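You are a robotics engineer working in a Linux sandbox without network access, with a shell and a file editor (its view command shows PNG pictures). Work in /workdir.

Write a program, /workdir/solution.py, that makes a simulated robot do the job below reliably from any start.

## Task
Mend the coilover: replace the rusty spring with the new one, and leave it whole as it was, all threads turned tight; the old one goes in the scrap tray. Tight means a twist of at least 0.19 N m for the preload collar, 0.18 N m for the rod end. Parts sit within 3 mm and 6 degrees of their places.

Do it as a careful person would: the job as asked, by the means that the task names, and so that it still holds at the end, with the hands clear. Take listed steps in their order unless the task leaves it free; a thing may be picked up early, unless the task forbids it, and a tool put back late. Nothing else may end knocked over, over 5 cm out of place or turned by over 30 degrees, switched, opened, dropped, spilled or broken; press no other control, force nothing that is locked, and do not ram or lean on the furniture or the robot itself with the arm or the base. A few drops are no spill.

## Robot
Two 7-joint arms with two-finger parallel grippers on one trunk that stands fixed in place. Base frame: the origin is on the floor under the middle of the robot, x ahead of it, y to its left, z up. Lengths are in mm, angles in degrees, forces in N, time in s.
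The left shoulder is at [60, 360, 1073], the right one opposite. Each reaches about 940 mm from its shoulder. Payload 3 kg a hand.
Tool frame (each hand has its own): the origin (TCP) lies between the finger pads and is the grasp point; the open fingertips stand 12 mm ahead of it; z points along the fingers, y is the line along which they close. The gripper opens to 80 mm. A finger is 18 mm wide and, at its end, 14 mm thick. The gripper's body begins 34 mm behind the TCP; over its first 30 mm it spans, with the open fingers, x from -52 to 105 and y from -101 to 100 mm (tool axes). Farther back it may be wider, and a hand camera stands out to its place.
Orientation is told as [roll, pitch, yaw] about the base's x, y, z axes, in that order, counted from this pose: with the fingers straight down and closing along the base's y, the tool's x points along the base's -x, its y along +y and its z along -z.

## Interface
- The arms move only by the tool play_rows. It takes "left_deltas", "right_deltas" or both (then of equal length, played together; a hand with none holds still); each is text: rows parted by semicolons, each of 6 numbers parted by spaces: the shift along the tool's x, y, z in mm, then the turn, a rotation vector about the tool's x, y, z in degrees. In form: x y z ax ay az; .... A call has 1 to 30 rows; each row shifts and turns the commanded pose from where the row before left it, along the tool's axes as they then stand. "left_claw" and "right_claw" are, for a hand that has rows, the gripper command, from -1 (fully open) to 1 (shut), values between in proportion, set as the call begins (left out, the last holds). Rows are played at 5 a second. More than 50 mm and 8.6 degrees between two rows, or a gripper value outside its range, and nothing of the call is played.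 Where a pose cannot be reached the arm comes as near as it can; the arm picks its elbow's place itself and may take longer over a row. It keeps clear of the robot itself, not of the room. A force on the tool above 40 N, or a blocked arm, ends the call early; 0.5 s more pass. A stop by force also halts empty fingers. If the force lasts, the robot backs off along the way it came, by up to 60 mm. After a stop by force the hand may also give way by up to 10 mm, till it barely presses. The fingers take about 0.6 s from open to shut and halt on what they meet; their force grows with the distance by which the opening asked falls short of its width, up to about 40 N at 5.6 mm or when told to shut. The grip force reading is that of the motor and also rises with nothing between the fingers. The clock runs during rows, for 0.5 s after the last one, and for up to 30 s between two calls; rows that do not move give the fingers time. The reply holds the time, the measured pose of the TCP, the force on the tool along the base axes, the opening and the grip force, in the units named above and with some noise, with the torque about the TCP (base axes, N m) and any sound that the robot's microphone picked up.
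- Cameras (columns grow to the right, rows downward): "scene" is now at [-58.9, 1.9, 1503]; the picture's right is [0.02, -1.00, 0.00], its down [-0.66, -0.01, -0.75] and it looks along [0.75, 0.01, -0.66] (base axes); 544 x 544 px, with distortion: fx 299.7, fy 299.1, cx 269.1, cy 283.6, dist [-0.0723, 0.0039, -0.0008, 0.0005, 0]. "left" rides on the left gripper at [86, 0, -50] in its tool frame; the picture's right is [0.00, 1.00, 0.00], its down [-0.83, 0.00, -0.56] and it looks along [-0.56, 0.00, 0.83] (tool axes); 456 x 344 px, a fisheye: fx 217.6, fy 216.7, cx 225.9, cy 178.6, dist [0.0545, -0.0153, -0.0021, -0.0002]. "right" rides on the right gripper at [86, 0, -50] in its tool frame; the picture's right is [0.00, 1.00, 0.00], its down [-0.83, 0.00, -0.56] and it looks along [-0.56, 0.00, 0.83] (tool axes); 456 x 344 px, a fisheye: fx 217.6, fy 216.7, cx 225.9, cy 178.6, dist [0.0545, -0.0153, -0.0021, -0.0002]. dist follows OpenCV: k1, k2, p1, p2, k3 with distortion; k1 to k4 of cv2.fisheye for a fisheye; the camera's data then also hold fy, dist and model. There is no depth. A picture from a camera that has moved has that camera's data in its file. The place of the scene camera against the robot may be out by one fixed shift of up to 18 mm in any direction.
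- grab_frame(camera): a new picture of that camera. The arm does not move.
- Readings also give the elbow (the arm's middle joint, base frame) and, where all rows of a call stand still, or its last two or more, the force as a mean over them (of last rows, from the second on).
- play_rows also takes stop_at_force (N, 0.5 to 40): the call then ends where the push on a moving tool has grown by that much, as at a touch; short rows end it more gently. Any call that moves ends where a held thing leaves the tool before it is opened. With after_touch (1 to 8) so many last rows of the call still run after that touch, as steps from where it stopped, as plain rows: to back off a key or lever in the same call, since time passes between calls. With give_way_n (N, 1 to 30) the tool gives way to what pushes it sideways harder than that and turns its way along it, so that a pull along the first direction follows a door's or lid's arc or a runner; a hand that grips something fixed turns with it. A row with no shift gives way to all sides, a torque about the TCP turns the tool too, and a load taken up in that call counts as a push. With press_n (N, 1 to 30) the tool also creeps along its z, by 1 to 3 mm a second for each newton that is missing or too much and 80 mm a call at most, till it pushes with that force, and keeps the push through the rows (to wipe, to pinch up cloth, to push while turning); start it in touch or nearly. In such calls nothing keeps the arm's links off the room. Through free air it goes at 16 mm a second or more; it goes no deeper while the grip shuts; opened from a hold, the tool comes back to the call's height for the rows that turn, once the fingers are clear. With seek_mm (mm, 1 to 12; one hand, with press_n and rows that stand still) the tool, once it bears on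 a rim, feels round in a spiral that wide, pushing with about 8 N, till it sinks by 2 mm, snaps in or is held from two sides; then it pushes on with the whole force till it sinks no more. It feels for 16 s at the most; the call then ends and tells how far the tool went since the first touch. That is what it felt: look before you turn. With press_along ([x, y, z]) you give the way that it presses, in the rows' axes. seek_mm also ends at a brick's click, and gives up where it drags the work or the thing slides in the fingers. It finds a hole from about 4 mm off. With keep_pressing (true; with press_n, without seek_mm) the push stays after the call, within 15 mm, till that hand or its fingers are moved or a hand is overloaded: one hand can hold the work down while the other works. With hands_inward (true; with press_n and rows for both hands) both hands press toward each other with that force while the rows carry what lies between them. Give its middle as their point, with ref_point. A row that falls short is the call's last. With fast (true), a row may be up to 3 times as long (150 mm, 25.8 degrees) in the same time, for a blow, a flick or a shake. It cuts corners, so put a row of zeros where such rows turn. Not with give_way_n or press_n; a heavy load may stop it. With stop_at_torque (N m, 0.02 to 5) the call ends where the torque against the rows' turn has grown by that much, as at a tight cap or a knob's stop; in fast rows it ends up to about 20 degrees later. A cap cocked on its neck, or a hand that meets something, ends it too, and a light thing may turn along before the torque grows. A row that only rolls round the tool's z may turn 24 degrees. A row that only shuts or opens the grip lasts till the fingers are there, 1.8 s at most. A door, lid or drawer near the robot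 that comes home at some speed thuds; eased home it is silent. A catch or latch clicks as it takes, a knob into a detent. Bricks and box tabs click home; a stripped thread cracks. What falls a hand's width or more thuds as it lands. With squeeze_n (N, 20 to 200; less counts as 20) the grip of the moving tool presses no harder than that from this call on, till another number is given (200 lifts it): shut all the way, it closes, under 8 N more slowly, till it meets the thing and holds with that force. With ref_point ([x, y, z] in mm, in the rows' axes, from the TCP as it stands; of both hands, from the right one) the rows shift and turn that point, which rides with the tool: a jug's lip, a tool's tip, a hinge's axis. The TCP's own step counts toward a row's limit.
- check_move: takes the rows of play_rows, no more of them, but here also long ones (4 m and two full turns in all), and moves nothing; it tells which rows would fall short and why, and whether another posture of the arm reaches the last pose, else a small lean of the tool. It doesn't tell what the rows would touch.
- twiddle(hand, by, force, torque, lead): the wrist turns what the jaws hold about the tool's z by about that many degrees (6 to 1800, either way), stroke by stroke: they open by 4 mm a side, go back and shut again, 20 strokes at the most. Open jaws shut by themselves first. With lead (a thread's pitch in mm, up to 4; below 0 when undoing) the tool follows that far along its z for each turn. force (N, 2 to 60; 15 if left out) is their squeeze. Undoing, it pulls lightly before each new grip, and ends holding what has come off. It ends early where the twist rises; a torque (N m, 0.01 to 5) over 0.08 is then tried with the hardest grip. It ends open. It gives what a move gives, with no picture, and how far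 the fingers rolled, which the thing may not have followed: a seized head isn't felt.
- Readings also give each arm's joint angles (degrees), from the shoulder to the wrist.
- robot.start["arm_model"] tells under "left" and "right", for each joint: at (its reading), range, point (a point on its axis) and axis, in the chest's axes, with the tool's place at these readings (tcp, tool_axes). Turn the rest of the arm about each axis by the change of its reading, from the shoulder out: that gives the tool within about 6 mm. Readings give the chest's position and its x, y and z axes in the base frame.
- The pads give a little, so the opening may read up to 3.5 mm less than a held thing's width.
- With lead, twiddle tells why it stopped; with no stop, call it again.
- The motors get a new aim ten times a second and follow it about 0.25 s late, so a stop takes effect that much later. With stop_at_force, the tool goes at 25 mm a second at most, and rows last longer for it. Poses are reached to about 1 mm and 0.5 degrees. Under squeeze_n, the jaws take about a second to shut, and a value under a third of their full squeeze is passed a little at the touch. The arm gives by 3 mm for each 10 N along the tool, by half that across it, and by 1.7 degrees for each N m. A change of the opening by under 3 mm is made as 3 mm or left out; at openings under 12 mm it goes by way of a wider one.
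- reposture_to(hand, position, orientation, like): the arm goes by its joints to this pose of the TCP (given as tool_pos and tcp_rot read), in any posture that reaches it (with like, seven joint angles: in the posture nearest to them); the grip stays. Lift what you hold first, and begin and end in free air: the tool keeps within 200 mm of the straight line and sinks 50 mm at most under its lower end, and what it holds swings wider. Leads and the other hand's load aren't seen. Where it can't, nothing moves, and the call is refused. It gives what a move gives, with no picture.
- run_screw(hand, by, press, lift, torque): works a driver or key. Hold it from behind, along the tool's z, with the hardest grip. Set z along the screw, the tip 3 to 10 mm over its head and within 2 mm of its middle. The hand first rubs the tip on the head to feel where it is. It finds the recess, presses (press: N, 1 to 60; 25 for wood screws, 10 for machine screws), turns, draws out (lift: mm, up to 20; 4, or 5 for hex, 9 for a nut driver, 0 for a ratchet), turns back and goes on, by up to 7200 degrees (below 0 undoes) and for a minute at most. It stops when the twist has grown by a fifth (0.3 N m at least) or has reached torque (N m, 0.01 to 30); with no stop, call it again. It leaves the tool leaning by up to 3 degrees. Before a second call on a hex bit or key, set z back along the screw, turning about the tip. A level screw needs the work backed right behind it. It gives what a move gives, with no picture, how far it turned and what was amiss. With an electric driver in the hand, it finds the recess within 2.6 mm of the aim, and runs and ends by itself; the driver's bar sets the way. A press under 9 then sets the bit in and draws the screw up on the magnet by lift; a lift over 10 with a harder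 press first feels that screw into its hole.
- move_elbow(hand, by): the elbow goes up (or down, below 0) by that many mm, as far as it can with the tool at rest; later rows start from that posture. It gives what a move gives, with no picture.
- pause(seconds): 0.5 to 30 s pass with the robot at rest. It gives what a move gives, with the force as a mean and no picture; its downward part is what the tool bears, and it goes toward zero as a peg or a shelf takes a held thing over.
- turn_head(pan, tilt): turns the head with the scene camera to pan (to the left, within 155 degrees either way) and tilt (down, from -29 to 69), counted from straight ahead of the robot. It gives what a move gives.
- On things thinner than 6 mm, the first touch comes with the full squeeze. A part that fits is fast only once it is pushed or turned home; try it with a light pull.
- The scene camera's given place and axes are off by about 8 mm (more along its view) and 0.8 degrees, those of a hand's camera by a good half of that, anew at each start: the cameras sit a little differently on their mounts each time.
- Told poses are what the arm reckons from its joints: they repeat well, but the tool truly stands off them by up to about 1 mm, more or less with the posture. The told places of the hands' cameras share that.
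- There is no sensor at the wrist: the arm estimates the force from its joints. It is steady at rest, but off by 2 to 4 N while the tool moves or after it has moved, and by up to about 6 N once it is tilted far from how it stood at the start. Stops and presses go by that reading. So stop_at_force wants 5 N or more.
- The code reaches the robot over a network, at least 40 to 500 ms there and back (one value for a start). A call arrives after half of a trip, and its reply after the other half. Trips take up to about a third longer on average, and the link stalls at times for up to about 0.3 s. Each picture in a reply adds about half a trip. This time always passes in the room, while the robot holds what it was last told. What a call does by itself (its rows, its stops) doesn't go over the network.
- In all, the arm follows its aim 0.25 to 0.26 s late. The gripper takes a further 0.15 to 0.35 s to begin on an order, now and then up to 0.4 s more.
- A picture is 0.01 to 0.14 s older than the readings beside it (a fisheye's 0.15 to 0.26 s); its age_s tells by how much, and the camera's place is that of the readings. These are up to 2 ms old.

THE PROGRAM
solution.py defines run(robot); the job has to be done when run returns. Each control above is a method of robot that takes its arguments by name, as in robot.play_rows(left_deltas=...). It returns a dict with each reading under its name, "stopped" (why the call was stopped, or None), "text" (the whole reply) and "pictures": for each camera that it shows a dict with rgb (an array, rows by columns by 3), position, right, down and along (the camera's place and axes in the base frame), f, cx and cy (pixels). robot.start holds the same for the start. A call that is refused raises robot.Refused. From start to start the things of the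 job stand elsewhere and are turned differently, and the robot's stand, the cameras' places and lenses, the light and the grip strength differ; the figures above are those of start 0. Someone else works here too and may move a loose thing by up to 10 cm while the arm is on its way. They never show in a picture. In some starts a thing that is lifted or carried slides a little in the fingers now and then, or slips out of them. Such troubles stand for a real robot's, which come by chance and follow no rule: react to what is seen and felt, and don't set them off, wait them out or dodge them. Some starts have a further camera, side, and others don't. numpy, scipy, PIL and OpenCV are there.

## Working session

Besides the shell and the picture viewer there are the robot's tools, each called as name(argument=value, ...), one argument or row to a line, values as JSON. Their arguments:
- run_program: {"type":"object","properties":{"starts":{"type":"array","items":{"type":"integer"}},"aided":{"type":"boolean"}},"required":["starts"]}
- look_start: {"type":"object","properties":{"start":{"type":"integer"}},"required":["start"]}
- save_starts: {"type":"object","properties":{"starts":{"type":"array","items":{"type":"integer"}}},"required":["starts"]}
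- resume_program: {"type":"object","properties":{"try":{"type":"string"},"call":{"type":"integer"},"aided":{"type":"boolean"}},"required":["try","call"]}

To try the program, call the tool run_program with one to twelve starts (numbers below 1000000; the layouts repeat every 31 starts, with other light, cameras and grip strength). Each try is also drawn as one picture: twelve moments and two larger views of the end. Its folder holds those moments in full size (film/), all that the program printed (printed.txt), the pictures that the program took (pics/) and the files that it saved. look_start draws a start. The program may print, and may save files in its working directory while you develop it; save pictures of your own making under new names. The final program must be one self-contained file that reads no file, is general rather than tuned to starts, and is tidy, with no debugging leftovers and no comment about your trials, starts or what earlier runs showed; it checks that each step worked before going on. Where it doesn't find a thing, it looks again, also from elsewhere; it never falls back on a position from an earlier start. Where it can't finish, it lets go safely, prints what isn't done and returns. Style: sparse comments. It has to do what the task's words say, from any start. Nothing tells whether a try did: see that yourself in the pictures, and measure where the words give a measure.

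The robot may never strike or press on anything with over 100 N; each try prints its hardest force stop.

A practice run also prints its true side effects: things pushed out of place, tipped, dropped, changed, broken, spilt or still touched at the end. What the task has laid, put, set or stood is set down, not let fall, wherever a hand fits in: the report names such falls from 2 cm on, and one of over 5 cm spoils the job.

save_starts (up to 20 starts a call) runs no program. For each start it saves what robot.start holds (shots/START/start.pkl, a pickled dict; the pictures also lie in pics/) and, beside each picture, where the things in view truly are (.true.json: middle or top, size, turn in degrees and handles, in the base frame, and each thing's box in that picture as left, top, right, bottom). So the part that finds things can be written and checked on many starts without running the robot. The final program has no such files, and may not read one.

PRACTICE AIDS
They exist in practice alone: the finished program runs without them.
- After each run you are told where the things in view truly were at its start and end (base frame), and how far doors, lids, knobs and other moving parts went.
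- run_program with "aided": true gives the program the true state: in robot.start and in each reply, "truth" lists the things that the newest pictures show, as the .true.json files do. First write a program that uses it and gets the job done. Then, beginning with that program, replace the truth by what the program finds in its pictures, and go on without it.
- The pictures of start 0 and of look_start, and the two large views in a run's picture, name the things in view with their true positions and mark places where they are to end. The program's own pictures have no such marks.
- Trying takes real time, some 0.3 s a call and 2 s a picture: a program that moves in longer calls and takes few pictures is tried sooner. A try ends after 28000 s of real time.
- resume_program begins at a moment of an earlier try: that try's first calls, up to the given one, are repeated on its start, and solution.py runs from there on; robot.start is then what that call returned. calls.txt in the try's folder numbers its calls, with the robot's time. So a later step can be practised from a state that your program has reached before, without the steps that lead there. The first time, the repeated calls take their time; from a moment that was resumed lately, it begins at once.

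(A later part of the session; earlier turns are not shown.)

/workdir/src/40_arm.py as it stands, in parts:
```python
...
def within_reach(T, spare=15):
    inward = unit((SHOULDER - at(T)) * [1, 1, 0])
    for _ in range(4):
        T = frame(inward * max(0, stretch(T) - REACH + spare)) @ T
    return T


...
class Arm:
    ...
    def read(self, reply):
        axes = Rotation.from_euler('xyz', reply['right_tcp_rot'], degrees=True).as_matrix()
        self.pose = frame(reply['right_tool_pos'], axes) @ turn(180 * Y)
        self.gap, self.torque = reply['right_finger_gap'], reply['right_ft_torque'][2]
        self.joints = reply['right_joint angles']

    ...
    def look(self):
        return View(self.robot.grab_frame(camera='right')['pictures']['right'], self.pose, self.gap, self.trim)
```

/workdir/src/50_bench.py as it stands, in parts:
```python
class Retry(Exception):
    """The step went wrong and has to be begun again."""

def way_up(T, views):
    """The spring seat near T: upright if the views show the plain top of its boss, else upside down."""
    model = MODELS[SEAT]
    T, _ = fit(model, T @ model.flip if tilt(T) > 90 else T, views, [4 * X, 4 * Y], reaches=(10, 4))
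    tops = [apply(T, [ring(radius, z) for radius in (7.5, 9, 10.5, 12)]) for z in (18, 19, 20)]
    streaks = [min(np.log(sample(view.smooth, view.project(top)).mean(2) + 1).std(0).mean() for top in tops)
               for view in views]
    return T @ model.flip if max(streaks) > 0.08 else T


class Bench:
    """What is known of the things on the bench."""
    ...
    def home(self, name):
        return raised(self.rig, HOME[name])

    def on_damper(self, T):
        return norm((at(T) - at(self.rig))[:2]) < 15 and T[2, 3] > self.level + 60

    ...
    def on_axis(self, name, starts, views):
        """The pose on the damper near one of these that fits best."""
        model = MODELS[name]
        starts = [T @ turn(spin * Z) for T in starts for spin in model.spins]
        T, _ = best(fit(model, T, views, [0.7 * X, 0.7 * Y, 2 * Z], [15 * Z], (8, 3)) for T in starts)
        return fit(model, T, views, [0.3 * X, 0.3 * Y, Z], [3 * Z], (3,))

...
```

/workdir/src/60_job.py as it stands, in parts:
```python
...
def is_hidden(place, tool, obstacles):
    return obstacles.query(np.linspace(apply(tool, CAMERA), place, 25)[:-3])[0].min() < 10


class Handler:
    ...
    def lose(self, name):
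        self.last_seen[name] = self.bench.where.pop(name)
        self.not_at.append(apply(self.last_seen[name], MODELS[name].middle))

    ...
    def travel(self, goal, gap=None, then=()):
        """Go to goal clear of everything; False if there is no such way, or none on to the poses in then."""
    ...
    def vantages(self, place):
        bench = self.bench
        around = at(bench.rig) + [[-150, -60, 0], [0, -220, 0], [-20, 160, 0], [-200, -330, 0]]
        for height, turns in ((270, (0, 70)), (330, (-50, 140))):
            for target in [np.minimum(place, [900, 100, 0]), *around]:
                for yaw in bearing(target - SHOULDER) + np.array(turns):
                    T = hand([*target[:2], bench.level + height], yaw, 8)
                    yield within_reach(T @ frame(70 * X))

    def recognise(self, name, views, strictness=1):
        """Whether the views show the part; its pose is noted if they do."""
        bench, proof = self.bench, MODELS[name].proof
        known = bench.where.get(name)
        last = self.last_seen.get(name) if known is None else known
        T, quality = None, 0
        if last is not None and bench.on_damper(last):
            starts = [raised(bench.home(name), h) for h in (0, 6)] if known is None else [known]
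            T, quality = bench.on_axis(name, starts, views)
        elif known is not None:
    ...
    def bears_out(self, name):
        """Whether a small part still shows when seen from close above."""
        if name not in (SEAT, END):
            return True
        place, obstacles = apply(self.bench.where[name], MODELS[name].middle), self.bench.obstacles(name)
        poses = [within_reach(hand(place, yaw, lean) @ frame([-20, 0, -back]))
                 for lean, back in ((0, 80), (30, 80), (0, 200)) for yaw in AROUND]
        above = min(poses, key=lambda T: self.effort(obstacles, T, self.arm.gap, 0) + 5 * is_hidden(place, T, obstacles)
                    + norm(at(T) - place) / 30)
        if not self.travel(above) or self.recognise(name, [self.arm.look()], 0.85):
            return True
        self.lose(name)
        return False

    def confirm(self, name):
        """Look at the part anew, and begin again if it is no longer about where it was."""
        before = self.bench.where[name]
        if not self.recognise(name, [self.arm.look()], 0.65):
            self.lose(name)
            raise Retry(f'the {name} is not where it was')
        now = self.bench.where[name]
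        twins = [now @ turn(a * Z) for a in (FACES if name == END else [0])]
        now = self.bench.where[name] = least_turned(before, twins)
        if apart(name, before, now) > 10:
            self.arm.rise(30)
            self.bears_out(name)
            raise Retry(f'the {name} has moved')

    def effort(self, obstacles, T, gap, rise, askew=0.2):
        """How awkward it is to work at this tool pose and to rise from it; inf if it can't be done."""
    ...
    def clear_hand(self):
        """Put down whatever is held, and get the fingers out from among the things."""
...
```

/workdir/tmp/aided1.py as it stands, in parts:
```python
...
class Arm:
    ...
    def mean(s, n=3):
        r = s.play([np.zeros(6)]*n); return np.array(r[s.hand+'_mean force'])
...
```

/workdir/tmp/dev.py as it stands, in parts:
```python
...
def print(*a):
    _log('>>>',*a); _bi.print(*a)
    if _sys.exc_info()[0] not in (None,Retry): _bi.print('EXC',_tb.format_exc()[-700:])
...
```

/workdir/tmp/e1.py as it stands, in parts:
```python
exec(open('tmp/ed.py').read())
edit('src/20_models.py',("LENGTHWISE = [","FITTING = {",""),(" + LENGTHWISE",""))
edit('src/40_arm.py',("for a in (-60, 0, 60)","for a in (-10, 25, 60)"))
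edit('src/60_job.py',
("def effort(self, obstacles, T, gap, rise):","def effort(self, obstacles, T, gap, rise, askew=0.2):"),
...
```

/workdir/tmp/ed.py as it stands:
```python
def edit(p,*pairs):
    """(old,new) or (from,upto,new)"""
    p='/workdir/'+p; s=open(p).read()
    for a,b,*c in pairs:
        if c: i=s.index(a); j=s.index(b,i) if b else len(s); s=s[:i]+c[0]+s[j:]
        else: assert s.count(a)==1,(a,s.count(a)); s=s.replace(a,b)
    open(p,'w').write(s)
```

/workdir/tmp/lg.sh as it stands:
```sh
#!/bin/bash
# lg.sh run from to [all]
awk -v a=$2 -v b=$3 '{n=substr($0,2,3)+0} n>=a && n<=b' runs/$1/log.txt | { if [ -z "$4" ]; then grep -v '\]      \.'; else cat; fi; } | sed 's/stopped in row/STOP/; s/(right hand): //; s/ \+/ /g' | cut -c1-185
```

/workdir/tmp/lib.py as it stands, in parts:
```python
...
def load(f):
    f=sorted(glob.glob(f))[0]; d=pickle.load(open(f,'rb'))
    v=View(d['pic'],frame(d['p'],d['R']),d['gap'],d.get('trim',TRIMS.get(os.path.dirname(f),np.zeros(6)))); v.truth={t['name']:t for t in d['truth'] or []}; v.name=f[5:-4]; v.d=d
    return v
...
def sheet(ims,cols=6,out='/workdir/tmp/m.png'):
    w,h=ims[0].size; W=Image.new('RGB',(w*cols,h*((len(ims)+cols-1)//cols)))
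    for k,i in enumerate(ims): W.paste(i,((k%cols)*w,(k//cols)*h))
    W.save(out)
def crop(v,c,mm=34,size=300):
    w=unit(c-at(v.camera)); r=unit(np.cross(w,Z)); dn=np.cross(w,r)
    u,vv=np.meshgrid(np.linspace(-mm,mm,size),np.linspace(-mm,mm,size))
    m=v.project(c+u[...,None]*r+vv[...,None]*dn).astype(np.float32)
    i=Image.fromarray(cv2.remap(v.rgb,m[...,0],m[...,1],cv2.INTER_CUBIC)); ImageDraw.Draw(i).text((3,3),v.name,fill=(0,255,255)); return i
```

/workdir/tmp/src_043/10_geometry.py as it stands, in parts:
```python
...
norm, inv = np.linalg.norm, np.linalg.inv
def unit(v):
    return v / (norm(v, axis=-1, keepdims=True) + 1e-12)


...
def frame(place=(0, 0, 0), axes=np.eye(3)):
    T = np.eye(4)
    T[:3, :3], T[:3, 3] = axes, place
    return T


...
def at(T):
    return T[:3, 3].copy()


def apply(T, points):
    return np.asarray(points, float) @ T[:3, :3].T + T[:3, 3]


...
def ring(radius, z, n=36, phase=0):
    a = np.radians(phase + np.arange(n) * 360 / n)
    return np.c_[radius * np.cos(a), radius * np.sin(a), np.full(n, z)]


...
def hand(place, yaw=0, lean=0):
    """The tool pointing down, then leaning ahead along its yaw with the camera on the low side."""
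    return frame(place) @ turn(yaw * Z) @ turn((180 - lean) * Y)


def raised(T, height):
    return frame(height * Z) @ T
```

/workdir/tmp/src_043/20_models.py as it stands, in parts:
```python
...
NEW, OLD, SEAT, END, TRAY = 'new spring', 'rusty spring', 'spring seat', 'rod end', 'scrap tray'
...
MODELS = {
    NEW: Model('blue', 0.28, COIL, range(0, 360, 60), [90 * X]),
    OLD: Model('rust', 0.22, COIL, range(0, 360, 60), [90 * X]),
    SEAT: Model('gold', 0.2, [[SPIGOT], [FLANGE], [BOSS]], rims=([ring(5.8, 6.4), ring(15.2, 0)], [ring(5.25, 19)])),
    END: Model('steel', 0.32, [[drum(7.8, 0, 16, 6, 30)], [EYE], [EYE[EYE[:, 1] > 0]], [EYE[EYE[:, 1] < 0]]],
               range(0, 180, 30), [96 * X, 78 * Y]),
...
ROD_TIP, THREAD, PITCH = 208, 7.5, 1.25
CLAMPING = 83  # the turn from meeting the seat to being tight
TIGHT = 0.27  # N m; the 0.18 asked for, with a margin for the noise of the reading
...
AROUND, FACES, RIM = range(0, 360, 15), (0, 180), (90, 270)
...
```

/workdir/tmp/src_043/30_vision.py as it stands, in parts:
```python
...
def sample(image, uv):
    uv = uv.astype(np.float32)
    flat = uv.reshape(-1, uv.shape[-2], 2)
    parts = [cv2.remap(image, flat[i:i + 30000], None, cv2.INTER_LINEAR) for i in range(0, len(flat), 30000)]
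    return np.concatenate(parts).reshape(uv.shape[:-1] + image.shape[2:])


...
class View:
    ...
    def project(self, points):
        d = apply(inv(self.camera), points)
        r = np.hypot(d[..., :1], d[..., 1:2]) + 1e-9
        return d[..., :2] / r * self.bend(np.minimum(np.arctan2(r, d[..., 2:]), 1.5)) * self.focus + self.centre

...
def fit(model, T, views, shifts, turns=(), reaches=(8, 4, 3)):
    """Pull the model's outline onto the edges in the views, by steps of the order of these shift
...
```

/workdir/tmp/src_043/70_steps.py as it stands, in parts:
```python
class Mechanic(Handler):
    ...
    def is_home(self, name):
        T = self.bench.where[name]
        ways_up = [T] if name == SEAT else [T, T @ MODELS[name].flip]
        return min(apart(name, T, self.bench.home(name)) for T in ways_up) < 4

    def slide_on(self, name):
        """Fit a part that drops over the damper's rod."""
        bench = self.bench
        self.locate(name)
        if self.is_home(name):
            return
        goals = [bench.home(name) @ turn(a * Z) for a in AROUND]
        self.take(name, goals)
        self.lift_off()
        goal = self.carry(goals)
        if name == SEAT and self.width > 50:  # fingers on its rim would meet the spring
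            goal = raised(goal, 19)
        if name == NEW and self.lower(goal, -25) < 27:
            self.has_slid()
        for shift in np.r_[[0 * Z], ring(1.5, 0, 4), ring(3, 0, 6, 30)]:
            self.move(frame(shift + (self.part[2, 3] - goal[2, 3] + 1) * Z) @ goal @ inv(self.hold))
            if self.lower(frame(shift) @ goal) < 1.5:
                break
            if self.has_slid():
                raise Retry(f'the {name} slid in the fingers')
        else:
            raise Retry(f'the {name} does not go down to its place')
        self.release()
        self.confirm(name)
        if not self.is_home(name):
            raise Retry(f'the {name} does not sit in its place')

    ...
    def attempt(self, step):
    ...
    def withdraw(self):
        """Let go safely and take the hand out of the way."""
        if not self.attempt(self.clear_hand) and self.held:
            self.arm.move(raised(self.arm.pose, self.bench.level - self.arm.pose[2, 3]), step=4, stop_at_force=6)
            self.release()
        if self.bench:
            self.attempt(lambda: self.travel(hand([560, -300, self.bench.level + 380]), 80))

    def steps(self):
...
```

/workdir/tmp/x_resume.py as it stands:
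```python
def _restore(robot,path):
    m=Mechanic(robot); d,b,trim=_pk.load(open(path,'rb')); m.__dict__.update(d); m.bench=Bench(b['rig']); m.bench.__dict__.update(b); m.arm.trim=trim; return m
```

```bash
cd /workdir; n=$(grep -m1 "seat slipped" runs/044_start96/log.txt | cut -c2-4); bash tmp/lg.sh 044_start96 $((n)) 480 | grep -v "look \|free_spot" | cut -c1-150; echo;  bash tmp/lg.sh 044_start96 85 200 | grep -v "look \|free_spot\|new spring" | cut -c1-130 | head -34
```

```text
[201 423] >>> Held up: the spring seat slipped out of the fingers.
[209 432] on_bench spring seat q 0.41 [ 724.5 -430. 748.3] yaw -1 tilt 0 ERR [ 0.5 -1. -0.7] (yaw -87 tilt 0)
[212 435] match new spring q 0.61 [ 677.2 -213.3 792.5] yaw -60 tilt 0 ERR [-0.8 0.7 -0.5] (yaw -76 tilt 0)
[214 437] match spring seat q 0.46 [ 724.1 -429.9 748.3] yaw -2 tilt 0 ERR [ 0.1 -0.9 -0.7] (yaw -87 tilt 0)
[214 437] =====STEP scrap_spring
[216 443] close_on rusty spring grasp [-5.8 3.3 98.8] lean 57 twist -91
[217 443] on_axis rusty spring q 0.30 [ 807.5 -130.3 869.7] yaw -118 tilt 0 ERR [-0.5 -0.3 -2.3] (yaw -88 tilt 0)
[220 448] on_axis rusty spring q 0.37 [ 807.6 -130.4 869.6] yaw -117 tilt 0 ERR [-0.4 -0.4 -2.4] (yaw -88 tilt 0)
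[224 453] gauge q 0.35 [79.5 -0. 59.5] turn [-1.4 -0.1 -0.9] [ 807.7 -130.3 869.6] yaw -115 tilt 0 ERR [-0.3 -0.3 -2.4] (yaw -88 tilt 0)
[227 457] guide_is_down (np.False_, [808.0, -130.0, 836.0])
[230 461] guide_is_down (np.True_, [808.0, -131.0, 823.0])
[234 467] match new spring q 0.00 [ 677.2 -213.3 792.5] yaw -60 tilt 0 ERR [-0.8 0.7 -0.5] (yaw -76 tilt 0)
[234 467] on_bench new spring q 0.00 None
[236 472] gauge q 0.49 [79.1 0. 59.5] turn [-2.5 -0. -1.7] [809.1 68.1 820.7] yaw -102 tilt 0 ERR [ 0.1 -0.9 -2.3] (yaw -78 tilt 1)
[236 472] has_slid False hold [79.5 -0. 59.5] [808.9 68.1 820.4] yaw -105 tilt 0 ERR [-0.1 -0.9 -2.6] (yaw -78 tilt 1)
[237 472] match scrap tray q 0.36 [824.7 82.4 757.4] yaw 1 tilt 0 ERR [ 2.7 -2.6 -2.6] (yaw -90 tilt 0)
[240 474] gauge q 0.48 [79.1 -0.2 59.6] turn [-2.5 -0.1 -1.7] [810.7 64.4 819.8] yaw -102 tilt 0 ERR [-0.3 -0.6 -2.2] (yaw -78 tilt 0)
[240 474] has_slid False hold [79.5 -0. 59.5] [810.5 64.6 819.5] yaw -105 tilt 0 ERR [-0.5 -0.4 -2.5] (yaw -78 tilt 0)
[241 478] lower 0.3
[242 478] gauge q 0.40 [79.8 -0.1 58.6] turn [1.3 0.6 0.8] [811.4 64.5 794.9] yaw -106 tilt 0 ERR [-0.6 -0.5 -3.1] (yaw -78 tilt 0)
[242 478] has_slid False hold [79.5 -0. 59.5] [811.7 64.4 794.6] yaw -105 tilt 0 ERR [-0.3 -0.6 -3.4] (yaw -78 tilt 0)
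[245 481] match rusty spring q 0.53 [811.6 64.4 794.4] yaw -107 tilt 0 ERR [-0.4 -0.6 -2.6] (yaw -78 tilt 0)
[245 481] =====STEP <lambda>
[247 485] close_on new spring grasp [ 0. 0. 93.] lean 35 twist -41
[248 485] match new spring q 0.53 [ 677.5 -214.6 792.6] yaw -62 tilt 0 ERR [-0.5 -0.6 -0.4] (yaw -76 tilt 0)
[251 491] match new spring q 0.58 [ 677. -214.5 792.7] yaw -75 tilt 0 ERR [-1. -0.5 -0.3] (yaw -76 tilt 0)
[255 496] gauge q 0.54 [53.6 0. 75.7] turn [0. 0.2 0.5] [ 676.6 -214.8 792.8] yaw -75 tilt 0 ERR [-1.4 -0.8 -1.2] (yaw -76 tilt 0)
[259 503] gauge q 0.63 [53.4 0.4 77.6] turn [ 0.5 -1. 1. ] [ 807.8 -130.5 1008.8] yaw -76 tilt 1 ERR [-1.2 -0.5 -0.2] (yaw -79 tilt 1)
[259 503] has_slid False hold [53.6 0. 75.7] [ 807.5 -130.8 1010.3] yaw -75 tilt 0 ERR [-1.5 -0.8 1.3] (yaw -79 tilt 1)
[261 512] lower 26.0
[262 512] gauge q 0.43 [53.4 0.5 77.3] turn [-0.1 -0.9 0. ] [ 809.1 -131. 896.6] yaw -75 tilt 1 ERR [-0.9 -1. -0.4] (yaw -79 tilt 1)
[262 512] has_slid False hold [53.6 0. 75.7] [ 808.9 -131.4 897.9] yaw -75 tilt 0 ERR [-1.1 -1.4 0.9] (yaw -79 tilt 1)
[264 516] lower 1.6
[265 516] gauge q 0.36 [54. 0.4 77.1] turn [ 0.9 -0.5 1.4] [ 807.5 -131.6 872. ] yaw -77 tilt 0 ERR [-0.5 -0.6 -1. ] (yaw -79 tilt 0)
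[265 516] has_slid False hold [53.6 0. 75.7] [ 807.5 -131.9 873.5] yaw -75 tilt 0 ERR [-0.5 -0.9 0.5] (yaw -79 tilt 0)
[267 521] lower 1.8
[268 521] gauge q 0.35 [54.9 0.5 77.1] turn [-0. 0.1 0.2] [ 808.9 -131. 871.8] yaw -75 tilt 0 ERR [-1.1 -1. -0.2] (yaw -79 tilt 0)
[268 521] has_slid False hold [53.6 0. 75.7] [ 809.1 -131.3 873.7] yaw -75 tilt 0 ERR [-0.9 -1.3 1.7] (yaw -79 tilt 0)
[270 526] lower 1.5
[273 529] on_axis new spring q 0.39 [ 808.1 -129.6 871.5] yaw -77 tilt 0 ERR [-0.9 -0.6 -0.5] (yaw -79 tilt 0)
[273 529] =====STEP <lambda>
[276 535] close_on spring seat grasp [ 0. 0. 24.2] lean 0 twist -38
[277 535] match spring seat q 0.43 [ 724.3 -429.8 748.3] yaw -6 tilt 0 ERR [ 0.3 -0.8 -0.7] (yaw -87 tilt 0)
[280 540] match spring seat q 0.46 [ 723.7 -429.5 748.3] yaw -6 tilt 0 ERR [-0.3 -0.5 -0.7] (yaw -87 tilt 0)
[284 545] gauge q 0.55 [-0. -0.1 22.8] turn [ 0. -0.1 0. ] [ 723.9 -429.7 748.7] yaw -6 tilt 0 ERR [-1.1 0.3 -0.3] (yaw -86 tilt 0)
[288 550] >>> Held up: the spring seat slipped out of the fingers.
[296 559] on_bench spring seat q 0.42 [ 615.3 -345.3 749. ] yaw 2 tilt 180 ERR [-0.7 -0.3 -0. ] (yaw -156 tilt 180)
[300 564] match spring seat q 0.31 [ 615.1 -345.1 749. ] yaw 8 tilt 180 ERR [-0.9 -0.1 -0. ] (yaw -156 tilt 180)
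[302 568] close_on spring seat grasp [ 2. -0. 5.] lean 0 twist -37
[303 568] match spring seat q 0.30 [ 615.3 -345.4 749. ] yaw 8 tilt 180 ERR [-0.7 -0.4 -0. ] (yaw -156 tilt 180)
[306 573] match spring seat q 0.38 [ 615.6 -345.2 749. ] yaw 6 tilt 180 ERR [-0.4 -0.2 0. ] (yaw -156 tilt 180)
[311 580] gauge q 0.38 [ 2.3 0. -5.5] turn [-0. -0.7 -0. ] [ 615.6 -345.4 749.1] yaw 6 tilt 179 ERR [-0.4 -0.4 -0.9] (yaw -156 tilt 180)
[314 589] has_slid False hold [ 2.2 0. -5. ] [ 806.9 -131.1 967.2] yaw 15 tilt 180 ERR [190.9 213.9 217.2] (yaw -156 tilt 180)
[315 592] lower 4.5
[319 603] close_on spring seat grasp [-1. 3.9 1. ] lean 90 twist -150
[320 603] on_axis spring seat q 0.33 [ 808.5 -132.1 926.8] yaw 16 tilt 180 ERR [ 0.5 -2.1 0.8] (yaw -147 tilt 180)
[323 608] on_axis spring seat q 0.30 [ 808.7 -132.4 927.1] yaw 18 tilt 180 ERR [ 0.7 -2.4 1.1] (yaw -147 tilt 180)
[327 613] gauge q 0.30 [0.5 0.2 4.2] turn [ 0. 0.8 -0. ] [ 809. -132.5 927. ] yaw 18 tilt 179 ERR [ 0. -2.5 1. ] (yaw -147 tilt 180)
[329 616] >>> Held up: the spring seat slipped out of the fingers.
[337 629] on_axis spring seat q 0.40 [ 807.6 -130.8 928.6] yaw 1 tilt 0 ERR [-0.4 -0.8 2.6] (yaw -145 tilt 180)
[340 634] on_axis spring seat q 0.39 [ 807.2 -130.6 928. ] yaw 6 tilt 0 ERR [-0.8 -0.6 2. ] (yaw -145 tilt 180)
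[340 634] =====STEP refit_end
[343 638] close_on rod end grasp [ 0. 9.6 29.9] lean 34 twist -49
[350 649] gauge q 0.28 [-22.4 0.1 22.2] turn [ 0. -1.4 0. ] [ 747.8 -176.8 747.2] yaw -81 tilt 97 ERR [-0.2 0.2 -5.8] (yaw 97 tilt 113)
[355 660] gauge q 0.24 [-23.5 0. 20.7] turn [-0. -0.2 0. ] [ 749.6 -312.1 784.9] yaw -165 tilt 2 ERR [-0.4 2.9 0.9] (yaw 14 tilt 15)
[355 660] has_slid False hold [-22. 0. 22.6] [ 749.1 -310.4 785.4] yaw -165 tilt 0 ERR [-0.9 4.6 1.4] (yaw 14 tilt 15)
[356 663] lower 4.2
[357 663] gauge q 0.12 [-21.9 0.1 23.1] turn [-0. 0.5 0. ] [ 750.4 -308.1 764.3] yaw -165 tilt 1 ERR [-0.6 5.9 1.3] (yaw 14 tilt 15)
[357 663] has_slid True hold [-31.5 0.1 24.8] [ 751.1 -310.5 755. ] yaw -165 tilt 3 ERR [ 0.1 3.5 -8. ] (yaw 14 tilt 15)
[361 668] gauge q 0.37 [-31.7 0. 24.7] turn [-0. -0.5 0. ] [ 749.9 -310.4 786.3] yaw -165 tilt 0 ERR [-1.1 3.6 -7.7] (yaw 14 tilt 13)
[361 668] has_slid False hold [-31.5 0.1 24.8] [ 750. -310.4 786.4] yaw -165 tilt 0 ERR [-1. 3.6 -7.6] (yaw 14 tilt 13)
[362 672] lower -5.1
[363 672] gauge q 0.36 [-31.6 0. 24.8] turn [ 0. -0.2 -0. ] [ 749.7 -309.8 755.2] yaw -165 tilt 1 ERR [-1.3 4.2 -7.8] (yaw 14 tilt 13)
[363 672] has_slid False hold [-31.5 0.1 24.8] [ 749.7 -309.9 755.2] yaw -165 tilt 0 ERR [-1.3 4.1 -7.8] (yaw 14 tilt 13)
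[368 682] close_on rod end grasp [ 0. 0. 31.5] lean 0 twist -32
[369 682] match rod end q 0.12 [ 746.5 -308.3 760.3] yaw -164 tilt 0 ERR [-4.5 10.7 -0.7] (yaw 15 tilt 0)
[369 682] on_bench rod end q 0.40 [ 751.4 -319. 760.3] yaw 17 tilt 0 ERR [ 0.4 -0. -0.7] (yaw 15 tilt 0)
[372 689] match rod end q 0.28 [ 752.3 -318.1 760.3] yaw -159 tilt 0 ERR [ 1.3 0.9 -0.7] (yaw 15 tilt 0)
[376 693] gauge q 0.35 [ 0.6 -0.3 30.8] turn [0. 1.5 0. ] [ 752. -318.8 760.6] yaw -159 tilt 1 ERR [ 1. 0.2 -0.4] (yaw 21 tilt 0)
[380 701] gauge q 0.51 [ 1. -0.3 30.5] turn [ 0. 0.5 -0. ] [ 808. -130.7 978.8] yaw 172 tilt 2 ERR [ 1. -0.7 -0.2] (yaw -8 tilt 1)
[380 701] has_slid False hold [-0.5 -0. 31.1] [ 808.8 -130.6 978.2] yaw 172 tilt 0 ERR [ 1.8 -0.6 -0.8] (yaw -8 tilt 1)
[383 706] lower -0.3
[384 706] gauge q 0.45 [ 0.5 -0.3 30.3] turn [-0. -0. -0.] [ 807.6 -130.8 967.6] yaw 172 tilt 1 ERR [ 0.6 -0.8 -0.4] (yaw -8 tilt 0)
[384 706] has_slid False hold [-0.5 -0. 31.1] [ 808.2 -130.6 966.8] yaw 172 tilt 0 ERR [ 1.2 -0.6 -1.2] (yaw -8 tilt 0)
[390 713] is_caught True
[396 725] feel_height 7.3
[399 728] on_axis rod end q 0.42 [ 807.3 -131.3 967. ] yaw 87 tilt 0 ERR [-0.7 -1.3 -0. ] (yaw -95 tilt 0)
[453 819] feel_twist 0.12 yaw -93 h 0.43
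[468 839] feel_twist 0.75 yaw -35 h 0.00
[473 848] feel_height 0.2
[473 848] =====STEP check_tray
[476 851] match scrap tray q 0.45 [823.1 83.2 757.4] yaw -0 tilt 0 ERR [ 1.1 -1.8 -2.6] (yaw -90 tilt 0)
[476 851] match rusty spring q 0.37 [812.3 64.5 794.4] yaw -102 tilt 0 ERR [ 0.3 -0.5 -2.6] (yaw -78 tilt 0)
[476 851] =====STEP clear_hand
[478 854] =====STEP <lambda>
[480 857] >>> The coilover is mended.
[480 857] END cpu 120

[ 85 160] gauge q 0.36 [-0.7 0.8 30.7] turn [-0. -0.6 -0. ] [ 806.7 -132. 975.4] yaw -145 tilt 1 ERR [ 0.7 -0. 0.4] (yaw 35 tilt 1
[ 89 165] >>> Held up: the rod end slipped out of the fingers.
[ 97 178] on_bench rod end q 0.33 [ 747.8 -176.6 747.2] yaw -81 tilt 96 ERR [-0.2 0.4 -5.8] (yaw 97 tilt 112)
[102 189] match rod end q 0.27 [ 756.5 -176.6 747.2] yaw -73 tilt 96 ERR [ 8.5 0.4 -5.8] (yaw 97 tilt 112)
[102 189] on_bench rod end q 0.25 [ 737.2 -180.2 750. ] yaw -180 tilt 78 ERR [-10.8 -3.2 -3. ] (yaw 97 tilt 112)
[105 193] on_bench rod end q 0.26 [ 749.7 -192.2 760.1] yaw 5 tilt 0 ERR [ 1.7 -15.2 7.1] (yaw 97 tilt 112)
[108 200] on_bench rod end q 0.36 [ 747.3 -174.3 746.6] yaw -65 tilt 96 ERR [-0.7 2.7 -6.4] (yaw 97 tilt 112)
[113 210] match rod end q 0.23 [ 746.8 -174.4 746.6] yaw -61 tilt 96 ERR [-1.2 2.6 -6.4] (yaw 97 tilt 112)
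[113 210] on_bench rod end q 0.25 [ 746.8 -180.3 746.1] yaw 75 tilt 96 ERR [-1.2 -3.3 -6.9] (yaw 97 tilt 112)
[116 215] on_bench rod end q 0.28 [ 735.3 -190.3 760.3] yaw 105 tilt 0 ERR [-12.7 -13.3 7.3] (yaw 97 tilt 112)
[119 222] on_bench rod end q 0.24 [635.9 -49. 746.3] yaw -110 tilt 96 ERR [-112.1 128. -6.7] (yaw 97 tilt 112)
[122 229] on_bench rod end q 0.12 [ 495.2 -458.4 749.7] yaw 17 tilt 78 ERR [-252.8 -281.4 -3.3] (yaw 97 tilt 112)
[125 237] on_bench rod end q 0.17 [ 506.6 -190.6 749.9] yaw -91 tilt 78 ERR [-241.4 -13.6 -3.1] (yaw 97 tilt 112)
[128 245] on_bench rod end q 0.18 [778.6 -4.1 750.1] yaw -175 tilt 78 ERR [ 30.6 172.9 -2.9] (yaw 97 tilt 112)
[131 253] on_bench rod end q 0.36 [ 729.4 -181.6 750.1] yaw -21 tilt 78 ERR [-18.6 -4.6 -2.9] (yaw 97 tilt 112)
[134 260] match rod end q 0.17 [ 730.8 -179.4 750.1] yaw -29 tilt 78 ERR [-17.2 -2.4 -2.9] (yaw 97 tilt 112)
[134 260] on_bench rod end q 0.02 [ 636.6 -111.3 746.1] yaw 81 tilt 96 ERR [-111.4 65.7 -6.9] (yaw 97 tilt 112)
[137 265] on_bench rod end q 0.26 [ 731.8 -177.7 748.7] yaw 12 tilt 78 ERR [-16.2 -0.7 -4.3] (yaw 97 tilt 112)
[140 276] on_bench rod end q 0.23 [ 506.7 -246.3 749.9] yaw -88 tilt 78 ERR [-241.3 -69.3 -3.1] (yaw 97 tilt 112)
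[143 288] on_bench rod end q 0.22 [ 504.9 -110.4 748.8] yaw -91 tilt 78 ERR [-243.1 66.6 -4.2] (yaw 97 tilt 112)
[146 298] on_bench rod end q 0.17 [ 505.5 -106.6 760.4] yaw 90 tilt 0 ERR [-242.5 70.4 7.4] (yaw 97 tilt 112)
[149 309] on_bench rod end q 0.25 [ 506.9 -343.5 749.9] yaw -93 tilt 78 ERR [-241.1 -166.5 -3.1] (yaw 97 tilt 112)
[152 320] on_bench rod end q 0.26 [ 507. -349.6 750. ] yaw -90 tilt 78 ERR [-241. -172.6 -3. ] (yaw 97 tilt 112)
[155 331] on_bench rod end q 0.23 [ 506.7 -203.9 750. ] yaw -88 tilt 78 ERR [-241.3 -26.9 -3. ] (yaw 97 tilt 112)
[158 342] on_bench rod end q 0.31 [ 742.4 -188.8 745.8] yaw -163 tilt 96 ERR [ -5.6 -11.8 -7.2] (yaw 97 tilt 112)
[162 354] on_bench rod end q 0.36 [794. -7.2 750. ] yaw -179 tilt 78 ERR [ 46. 169.8 -3. ] (yaw 97 tilt 112)
[167 365] match rod end q 0.12 [791.4 -11.6 750. ] yaw -175 tilt 78 ERR [ 43.4 165.4 -3. ] (yaw 97 tilt 112)
[167 365] on_bench rod end q 0.05 [861.9 -77.1 750. ] yaw 175 tilt 78 ERR [113.9 99.9 -3. ] (yaw 97 tilt 112)
[170 371] on_bench rod end q 0.28 [ 502.8 -286.4 750.3] yaw 73 tilt 78 ERR [-245.2 -109.4 -2.7] (yaw 97 tilt 112)
[170 371] >>> Held up: the rod end is nowhere to be seen.
[178 385] on_bench rod end q 0.33 [ 747.9 -180.4 746.9] yaw -96 tilt 96 ERR [-0.1 -3.4 -6.1] (yaw 97 tilt 112)
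[181 392] match rod end q 0.47 [ 748.1 -177. 746.9] yaw -82 tilt 96 ERR [ 0.1 0. -6.1] (yaw 97 tilt 112)
[181 392] on_bench rod end q 0.48 [ 748.2 -176.9 746.1] yaw -81 tilt 96 ERR [ 0.2 0.1 -6.9] (yaw 97 tilt 112)
[181 392] =====STEP remove_seat
```

```bash
cd /workdir && cat > tmp/t16.py <<'E'
exec(open('/workdir/tmp/lib.py').read()); cv2.setNumThreads(1)
M=MODELS[SEAT]; res={}; ims=[]
for f in sorted(glob.glob('runs/04[234]_*/*.pkl')+glob.glob('runs/02[5678]_*/*.pkl')):
    tag=f.split('_',2)[2][:-4]
    if tag not in('confirm','locate','bears_out'): continue
    d=pickle.load(open(f,'rb')); tr={t['name']:t for t in d['truth'] or []}; t=tr.get('top spring seat')
    if not t or not 920<t['centre'][2]<932 or tr.get('rod end',{'centre':[0,0,0]})['centre'][2]>900: continue
    v=load(f); c=np.array(t['centre']); b=Bench(frame([c[0],c[1],739.5]))
    T,q=b.on_axis(SEAT,[b.home(SEAT)],[v]); F,qf=b.on_axis(SEAT,[raised(b.home(SEAT),-3)@M.flip],[v])
    U,_=fit(M,T,[v],[4*X,4*Y],reaches=(10,4))
    s=min(np.log(sample(v.smooth,v.project(apply(U,[ring(r,z) for r in (7.5,9,10.5,12)]))).mean(2)+1).std(0).mean() for z in(18,19,20))
    e=at(v.camera)-c; near=[ring(r,0)[ring(1,0)@unit(e*[1,1,0])>-.3] for r in (7.5,9,10.5,12)]
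    s2=min(np.log(sample(v.smooth,v.project(apply(U,near+z*Z))).mean(2)+1).std(0).mean() for z in(18,19,20))
    res.setdefault((t['tilt']>90,tag,bool(e[2]>60)),[]).append((s,s2,q-qf,norm(e)))
    if t['tilt']>90 and len(ims)<8: ims.append(crop(v,c))
    last=crop(v,c)
for k,r in res.items(): r=np.array(r); print(k,len(r),'min',r.min(0),'med',np.median(r,0),'max',r.max(0))
sheet(ims+[last],5)
E
python3 tmp/t16.py
```

```text
(True, 'confirm', True) 8 min [  0.16   0.21   0.   110.16] med [  0.32   0.3    0.13 131.1 ] max [  0.35   0.35   0.15 151.5 ]
(False, 'confirm', True) 98 min [  0.02   0.02   0.1  103.37] med [  0.03   0.02   0.16 132.71] max [  0.07   0.05   0.28 145.54]
(False, 'confirm', False) 74 min [  0.     0.     0.   101.82] med [  0.     0.     0.   266.73] max [  0.06   0.04   0.27 396.14]
(False, 'locate', True) 264 min [  0.     0.    -0.18 107.66] med [  0.04   0.03   0.07 321.53] max [  0.25   0.4    0.26 563.67]
(False, 'bears_out', False) 64 min [  0.     0.     0.   104.73] med [  0.     0.     0.   330.93] max [  0.    0.    0.  682.8]
(False, 'bears_out', True) 2 min [  0.05   0.04   0.19 155.93] med [  0.06   0.04   0.19 162.72] max [  0.06   0.05   0.2  169.52]
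(True, 'locate', True) 2 min [  0.13   0.1    0.01 193.12] med [  0.14   0.11   0.02 193.88] max [  0.14   0.11   0.04 194.64]
(True, 'bears_out', True) 1 min [  0.15   0.11   0.02 145.23] med [  0.15   0.11   0.02 145.23] max [  0.15   0.11   0.02 145.23]
(True, 'confirm', False) 2 min [  0.     0.     0.   253.33] med [  0.     0.     0.   262.86] max [  0.     0.     0.   272.38]
```

View /workdir/tmp/m.png

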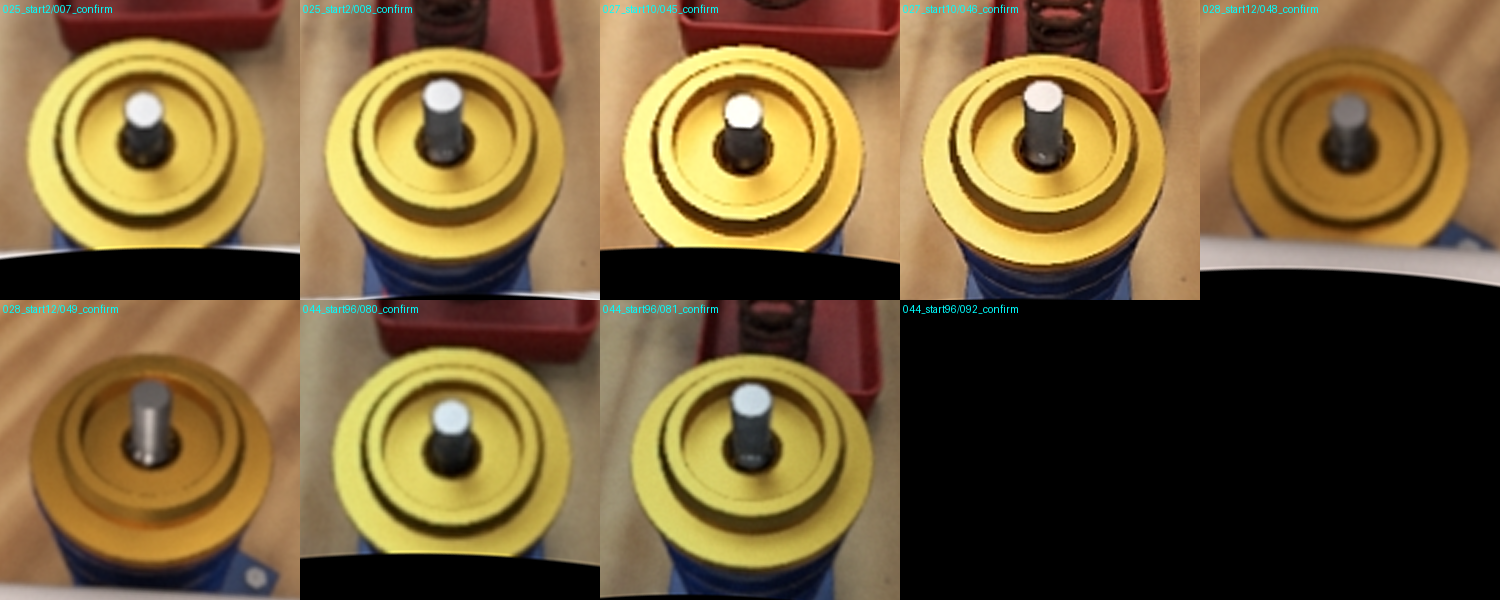

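```bash
cd /workdir && python3 - <<'E'
exec(open('tmp/ed.py').read())
edit('src/50_bench.py',("def way_up(T, views):","def way_up(T, views, plain=0.08):"),("max(streaks) > 0.08","max(streaks) > plain"))
edit('src/60_job.py',("        place, obstacles = apply(self.bench.where[name]","    def confirm(",'''        bench = self.bench
        place, obstacles = apply(bench.where[name], MODELS[name].middle), bench.obstacles(name)
        poses = [within_reach(hand(place, yaw, lean) @ frame([-20, 0, -back]))
                 for lean, back in ((0, 80), (30, 80), (0, 200)) for yaw in AROUND]
        above = min(poses, key=lambda T: self.effort(obstacles, T, self.arm.gap, 0) + 5 * is_hidden(place, T, obstacles)
                    + norm(at(T) - place) / 30)
        if not self.travel(above):
            return True
        views = [self.arm.look()]
        if not self.recognise(name, views, 0.85):
            self.lose(name)
            return False
        if name == SEAT and bench.on_damper(bench.where[SEAT]):
            bench.where[SEAT], _ = bench.on_axis(SEAT, [way_up(bench.where[SEAT], views, 0.1)], views)
        return True

'''))
edit('src/70_steps.py',("        if name == SEAT and self.width > 50:  # fingers on its rim would meet the spring\n","        by_rim = name == SEAT and self.width > 50\n        if by_rim:  # the fingers would meet the spring\n"),
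("        if not self.is_home(name):\n            raise Retry(f'the {name} does not sit","        if (by_rim and not self.bears_out(name)) or not self.is_home(name):\n            raise Retry(f'the {name} does not sit"))
edit('src/20_models.py',("CLAMPING = 83","CLAMPING = 92"))
import glob,re
for k in (0,1):
  o=[]
  for r in sorted(glob.glob('runs/03[78]_*')+glob.glob('runs/04[1-4]_*')):
    S=open(r+'/log.txt').read().split('=====STEP'); S=[s for s in S if s.startswith(' <lambda>')]
    if len(S)>2: o.append(','.join(x for x in re.findall(r'lower (\S+)',S[k]) if float(x)<20))
  print(' | '.join(o))
E
grep -h feel_twist runs/04[234]_*/log.txt | awk '{for(i=1;i<=NF;i++) if($i=="feel_twist" && $(i+1)>0.1) printf "%s ",$(i+1)}'; ls runs/044_start96/*.pk
cat > tmp/x_lab.py <<'E'

def _run(robot):
    m=_restore(robot,'/workdir/runs/044_start96/state_273.pk'); m.bench.where.pop(SEAT); m.last_seen[SEAT]=raised(m.bench.home(SEAT),20)@MODELS[SEAT].flip
    m.clear_hand()
    for _,s in m.steps()[5:]: m.attempt(s)
    m.withdraw()
E
python3 tmp/build.py dev x_resume x_lab
```

```text
-0.3 | -0.9 | 0.1 | 0.4 | 0.2 | -0.0 | -0.9 | 0.3 | -0.5 | -0.6 | -0.8 | -1.7 | -0.3 | -0.5 | -0.0 | 0.2 | -0.6 | -0.1 | -0.1 | -0.7 | -0.2 | -0.7 | -0.3 | -0.2 | -0.4 | -0.4 | -0.0 | -0.1 | 0.4 | -0.3 | -1.2 | 0.2 | -0.3 | 0.4 | 4.9,4.5,4.5,5.2,5.3,4.6,3.0,3.3,-0.3 | -0.8 | -0.8 | -1.3 | -1.1 | -0.8 | -0.5 | -0.8 | 1.6,1.8,1.5
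-0.8 | 3.4,1.5,-0.9 | -1.1 | -0.6 | -1.2 | -1.1 | -1.0 | -1.1 | -1.0 | -1.2 | -0.8 | -1.0 | -1.2 | -1.2 | -0.6 | -1.1 | -0.9 | -0.8 | -1.1 | -0.8 | -0.8 | -0.9 | -0.8 | -0.7 | -1.3 | -0.9 | -1.2 | -0.8 | -0.5 | -0.8 | -0.5 | -0.5 | -1.6 | -0.7 | 0.0 | -1.6 | -0.7 | -0.9 | -0.5 | -0.7 | -1.1 | -0.9 | 4.5
0.41 0.40 0.38 0.38 0.35 0.45 0.38 0.50 0.38 0.46 0.28 0.43 0.38 0.13 0.11 0.51 0.11 0.38 0.41 0.12 0.75 runs/044_start96/state_000.pk
runs/044_start96/state_001.pk
runs/044_start96/state_026.pk
runs/044_start96/state_181.pk
runs/044_start96/state_214.pk
runs/044_start96/state_245.pk
runs/044_start96/state_273.pk
runs/044_start96/state_340.pk
runs/044_start96/state_473.pk
runs/044_start96/state_476.pk
runs/044_start96/state_478.pk
1539 lines
```

resume_program(
  try="044_start96",
  call=329,
  aided=true,
)

```text
start 96: the program ran to its end; ended at 924 s after 190 calls; force stops 0; side effects: none; picture: runs/045_start96/film.png
truly, at the start (base frame, mm): damper middle [808.0, -130.0, 850.0], turned -90.0 degrees; spring guide middle [808.0, -130.0, 822.0], turned -89.0 degrees; bump stop middle [808.0, -130.0, 893.0], turned -90.0 degrees; spring middle [680.0, -213.0, 793.0], turned -76.0 degrees; top spring seat middle [808.0, -130.0, 929.0], turned -90.0 degrees; preload collar middle [808.0, -130.0, 810.0], turned -90.0 degrees; rod end middle [808.0, -130.0, 960.0], turned -90.0 degrees; rusty spring middle [808.0, -130.0, 872.0], turned -90.0 degrees; scrap top [822.0, 85.0, 744.0], turned -90.0 degrees
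truly, at the end (base frame, mm): damper middle [808.0, -131.0, 850.0], turned -93.0 degrees; spring guide middle [808.0, -131.0, 822.0], turned -93.0 degrees; bump stop middle [808.0, -130.0, 894.0], turned -91.0 degrees; spring middle [808.0, -131.0, 872.0], turned -82.0 degrees; top spring seat middle [808.0, -130.0, 929.0], turned -149.0 degrees; preload collar middle [808.0, -131.0, 810.0], turned -93.0 degrees; rod end middle [808.0, -131.0, 960.0], turned -92.0 degrees; rusty spring middle [812.0, 65.0, 797.0], turned -78.0 degrees; scrap top [822.0, 85.0, 744.0], turned -90.0 degrees
Held up: the rod end has moved.
```

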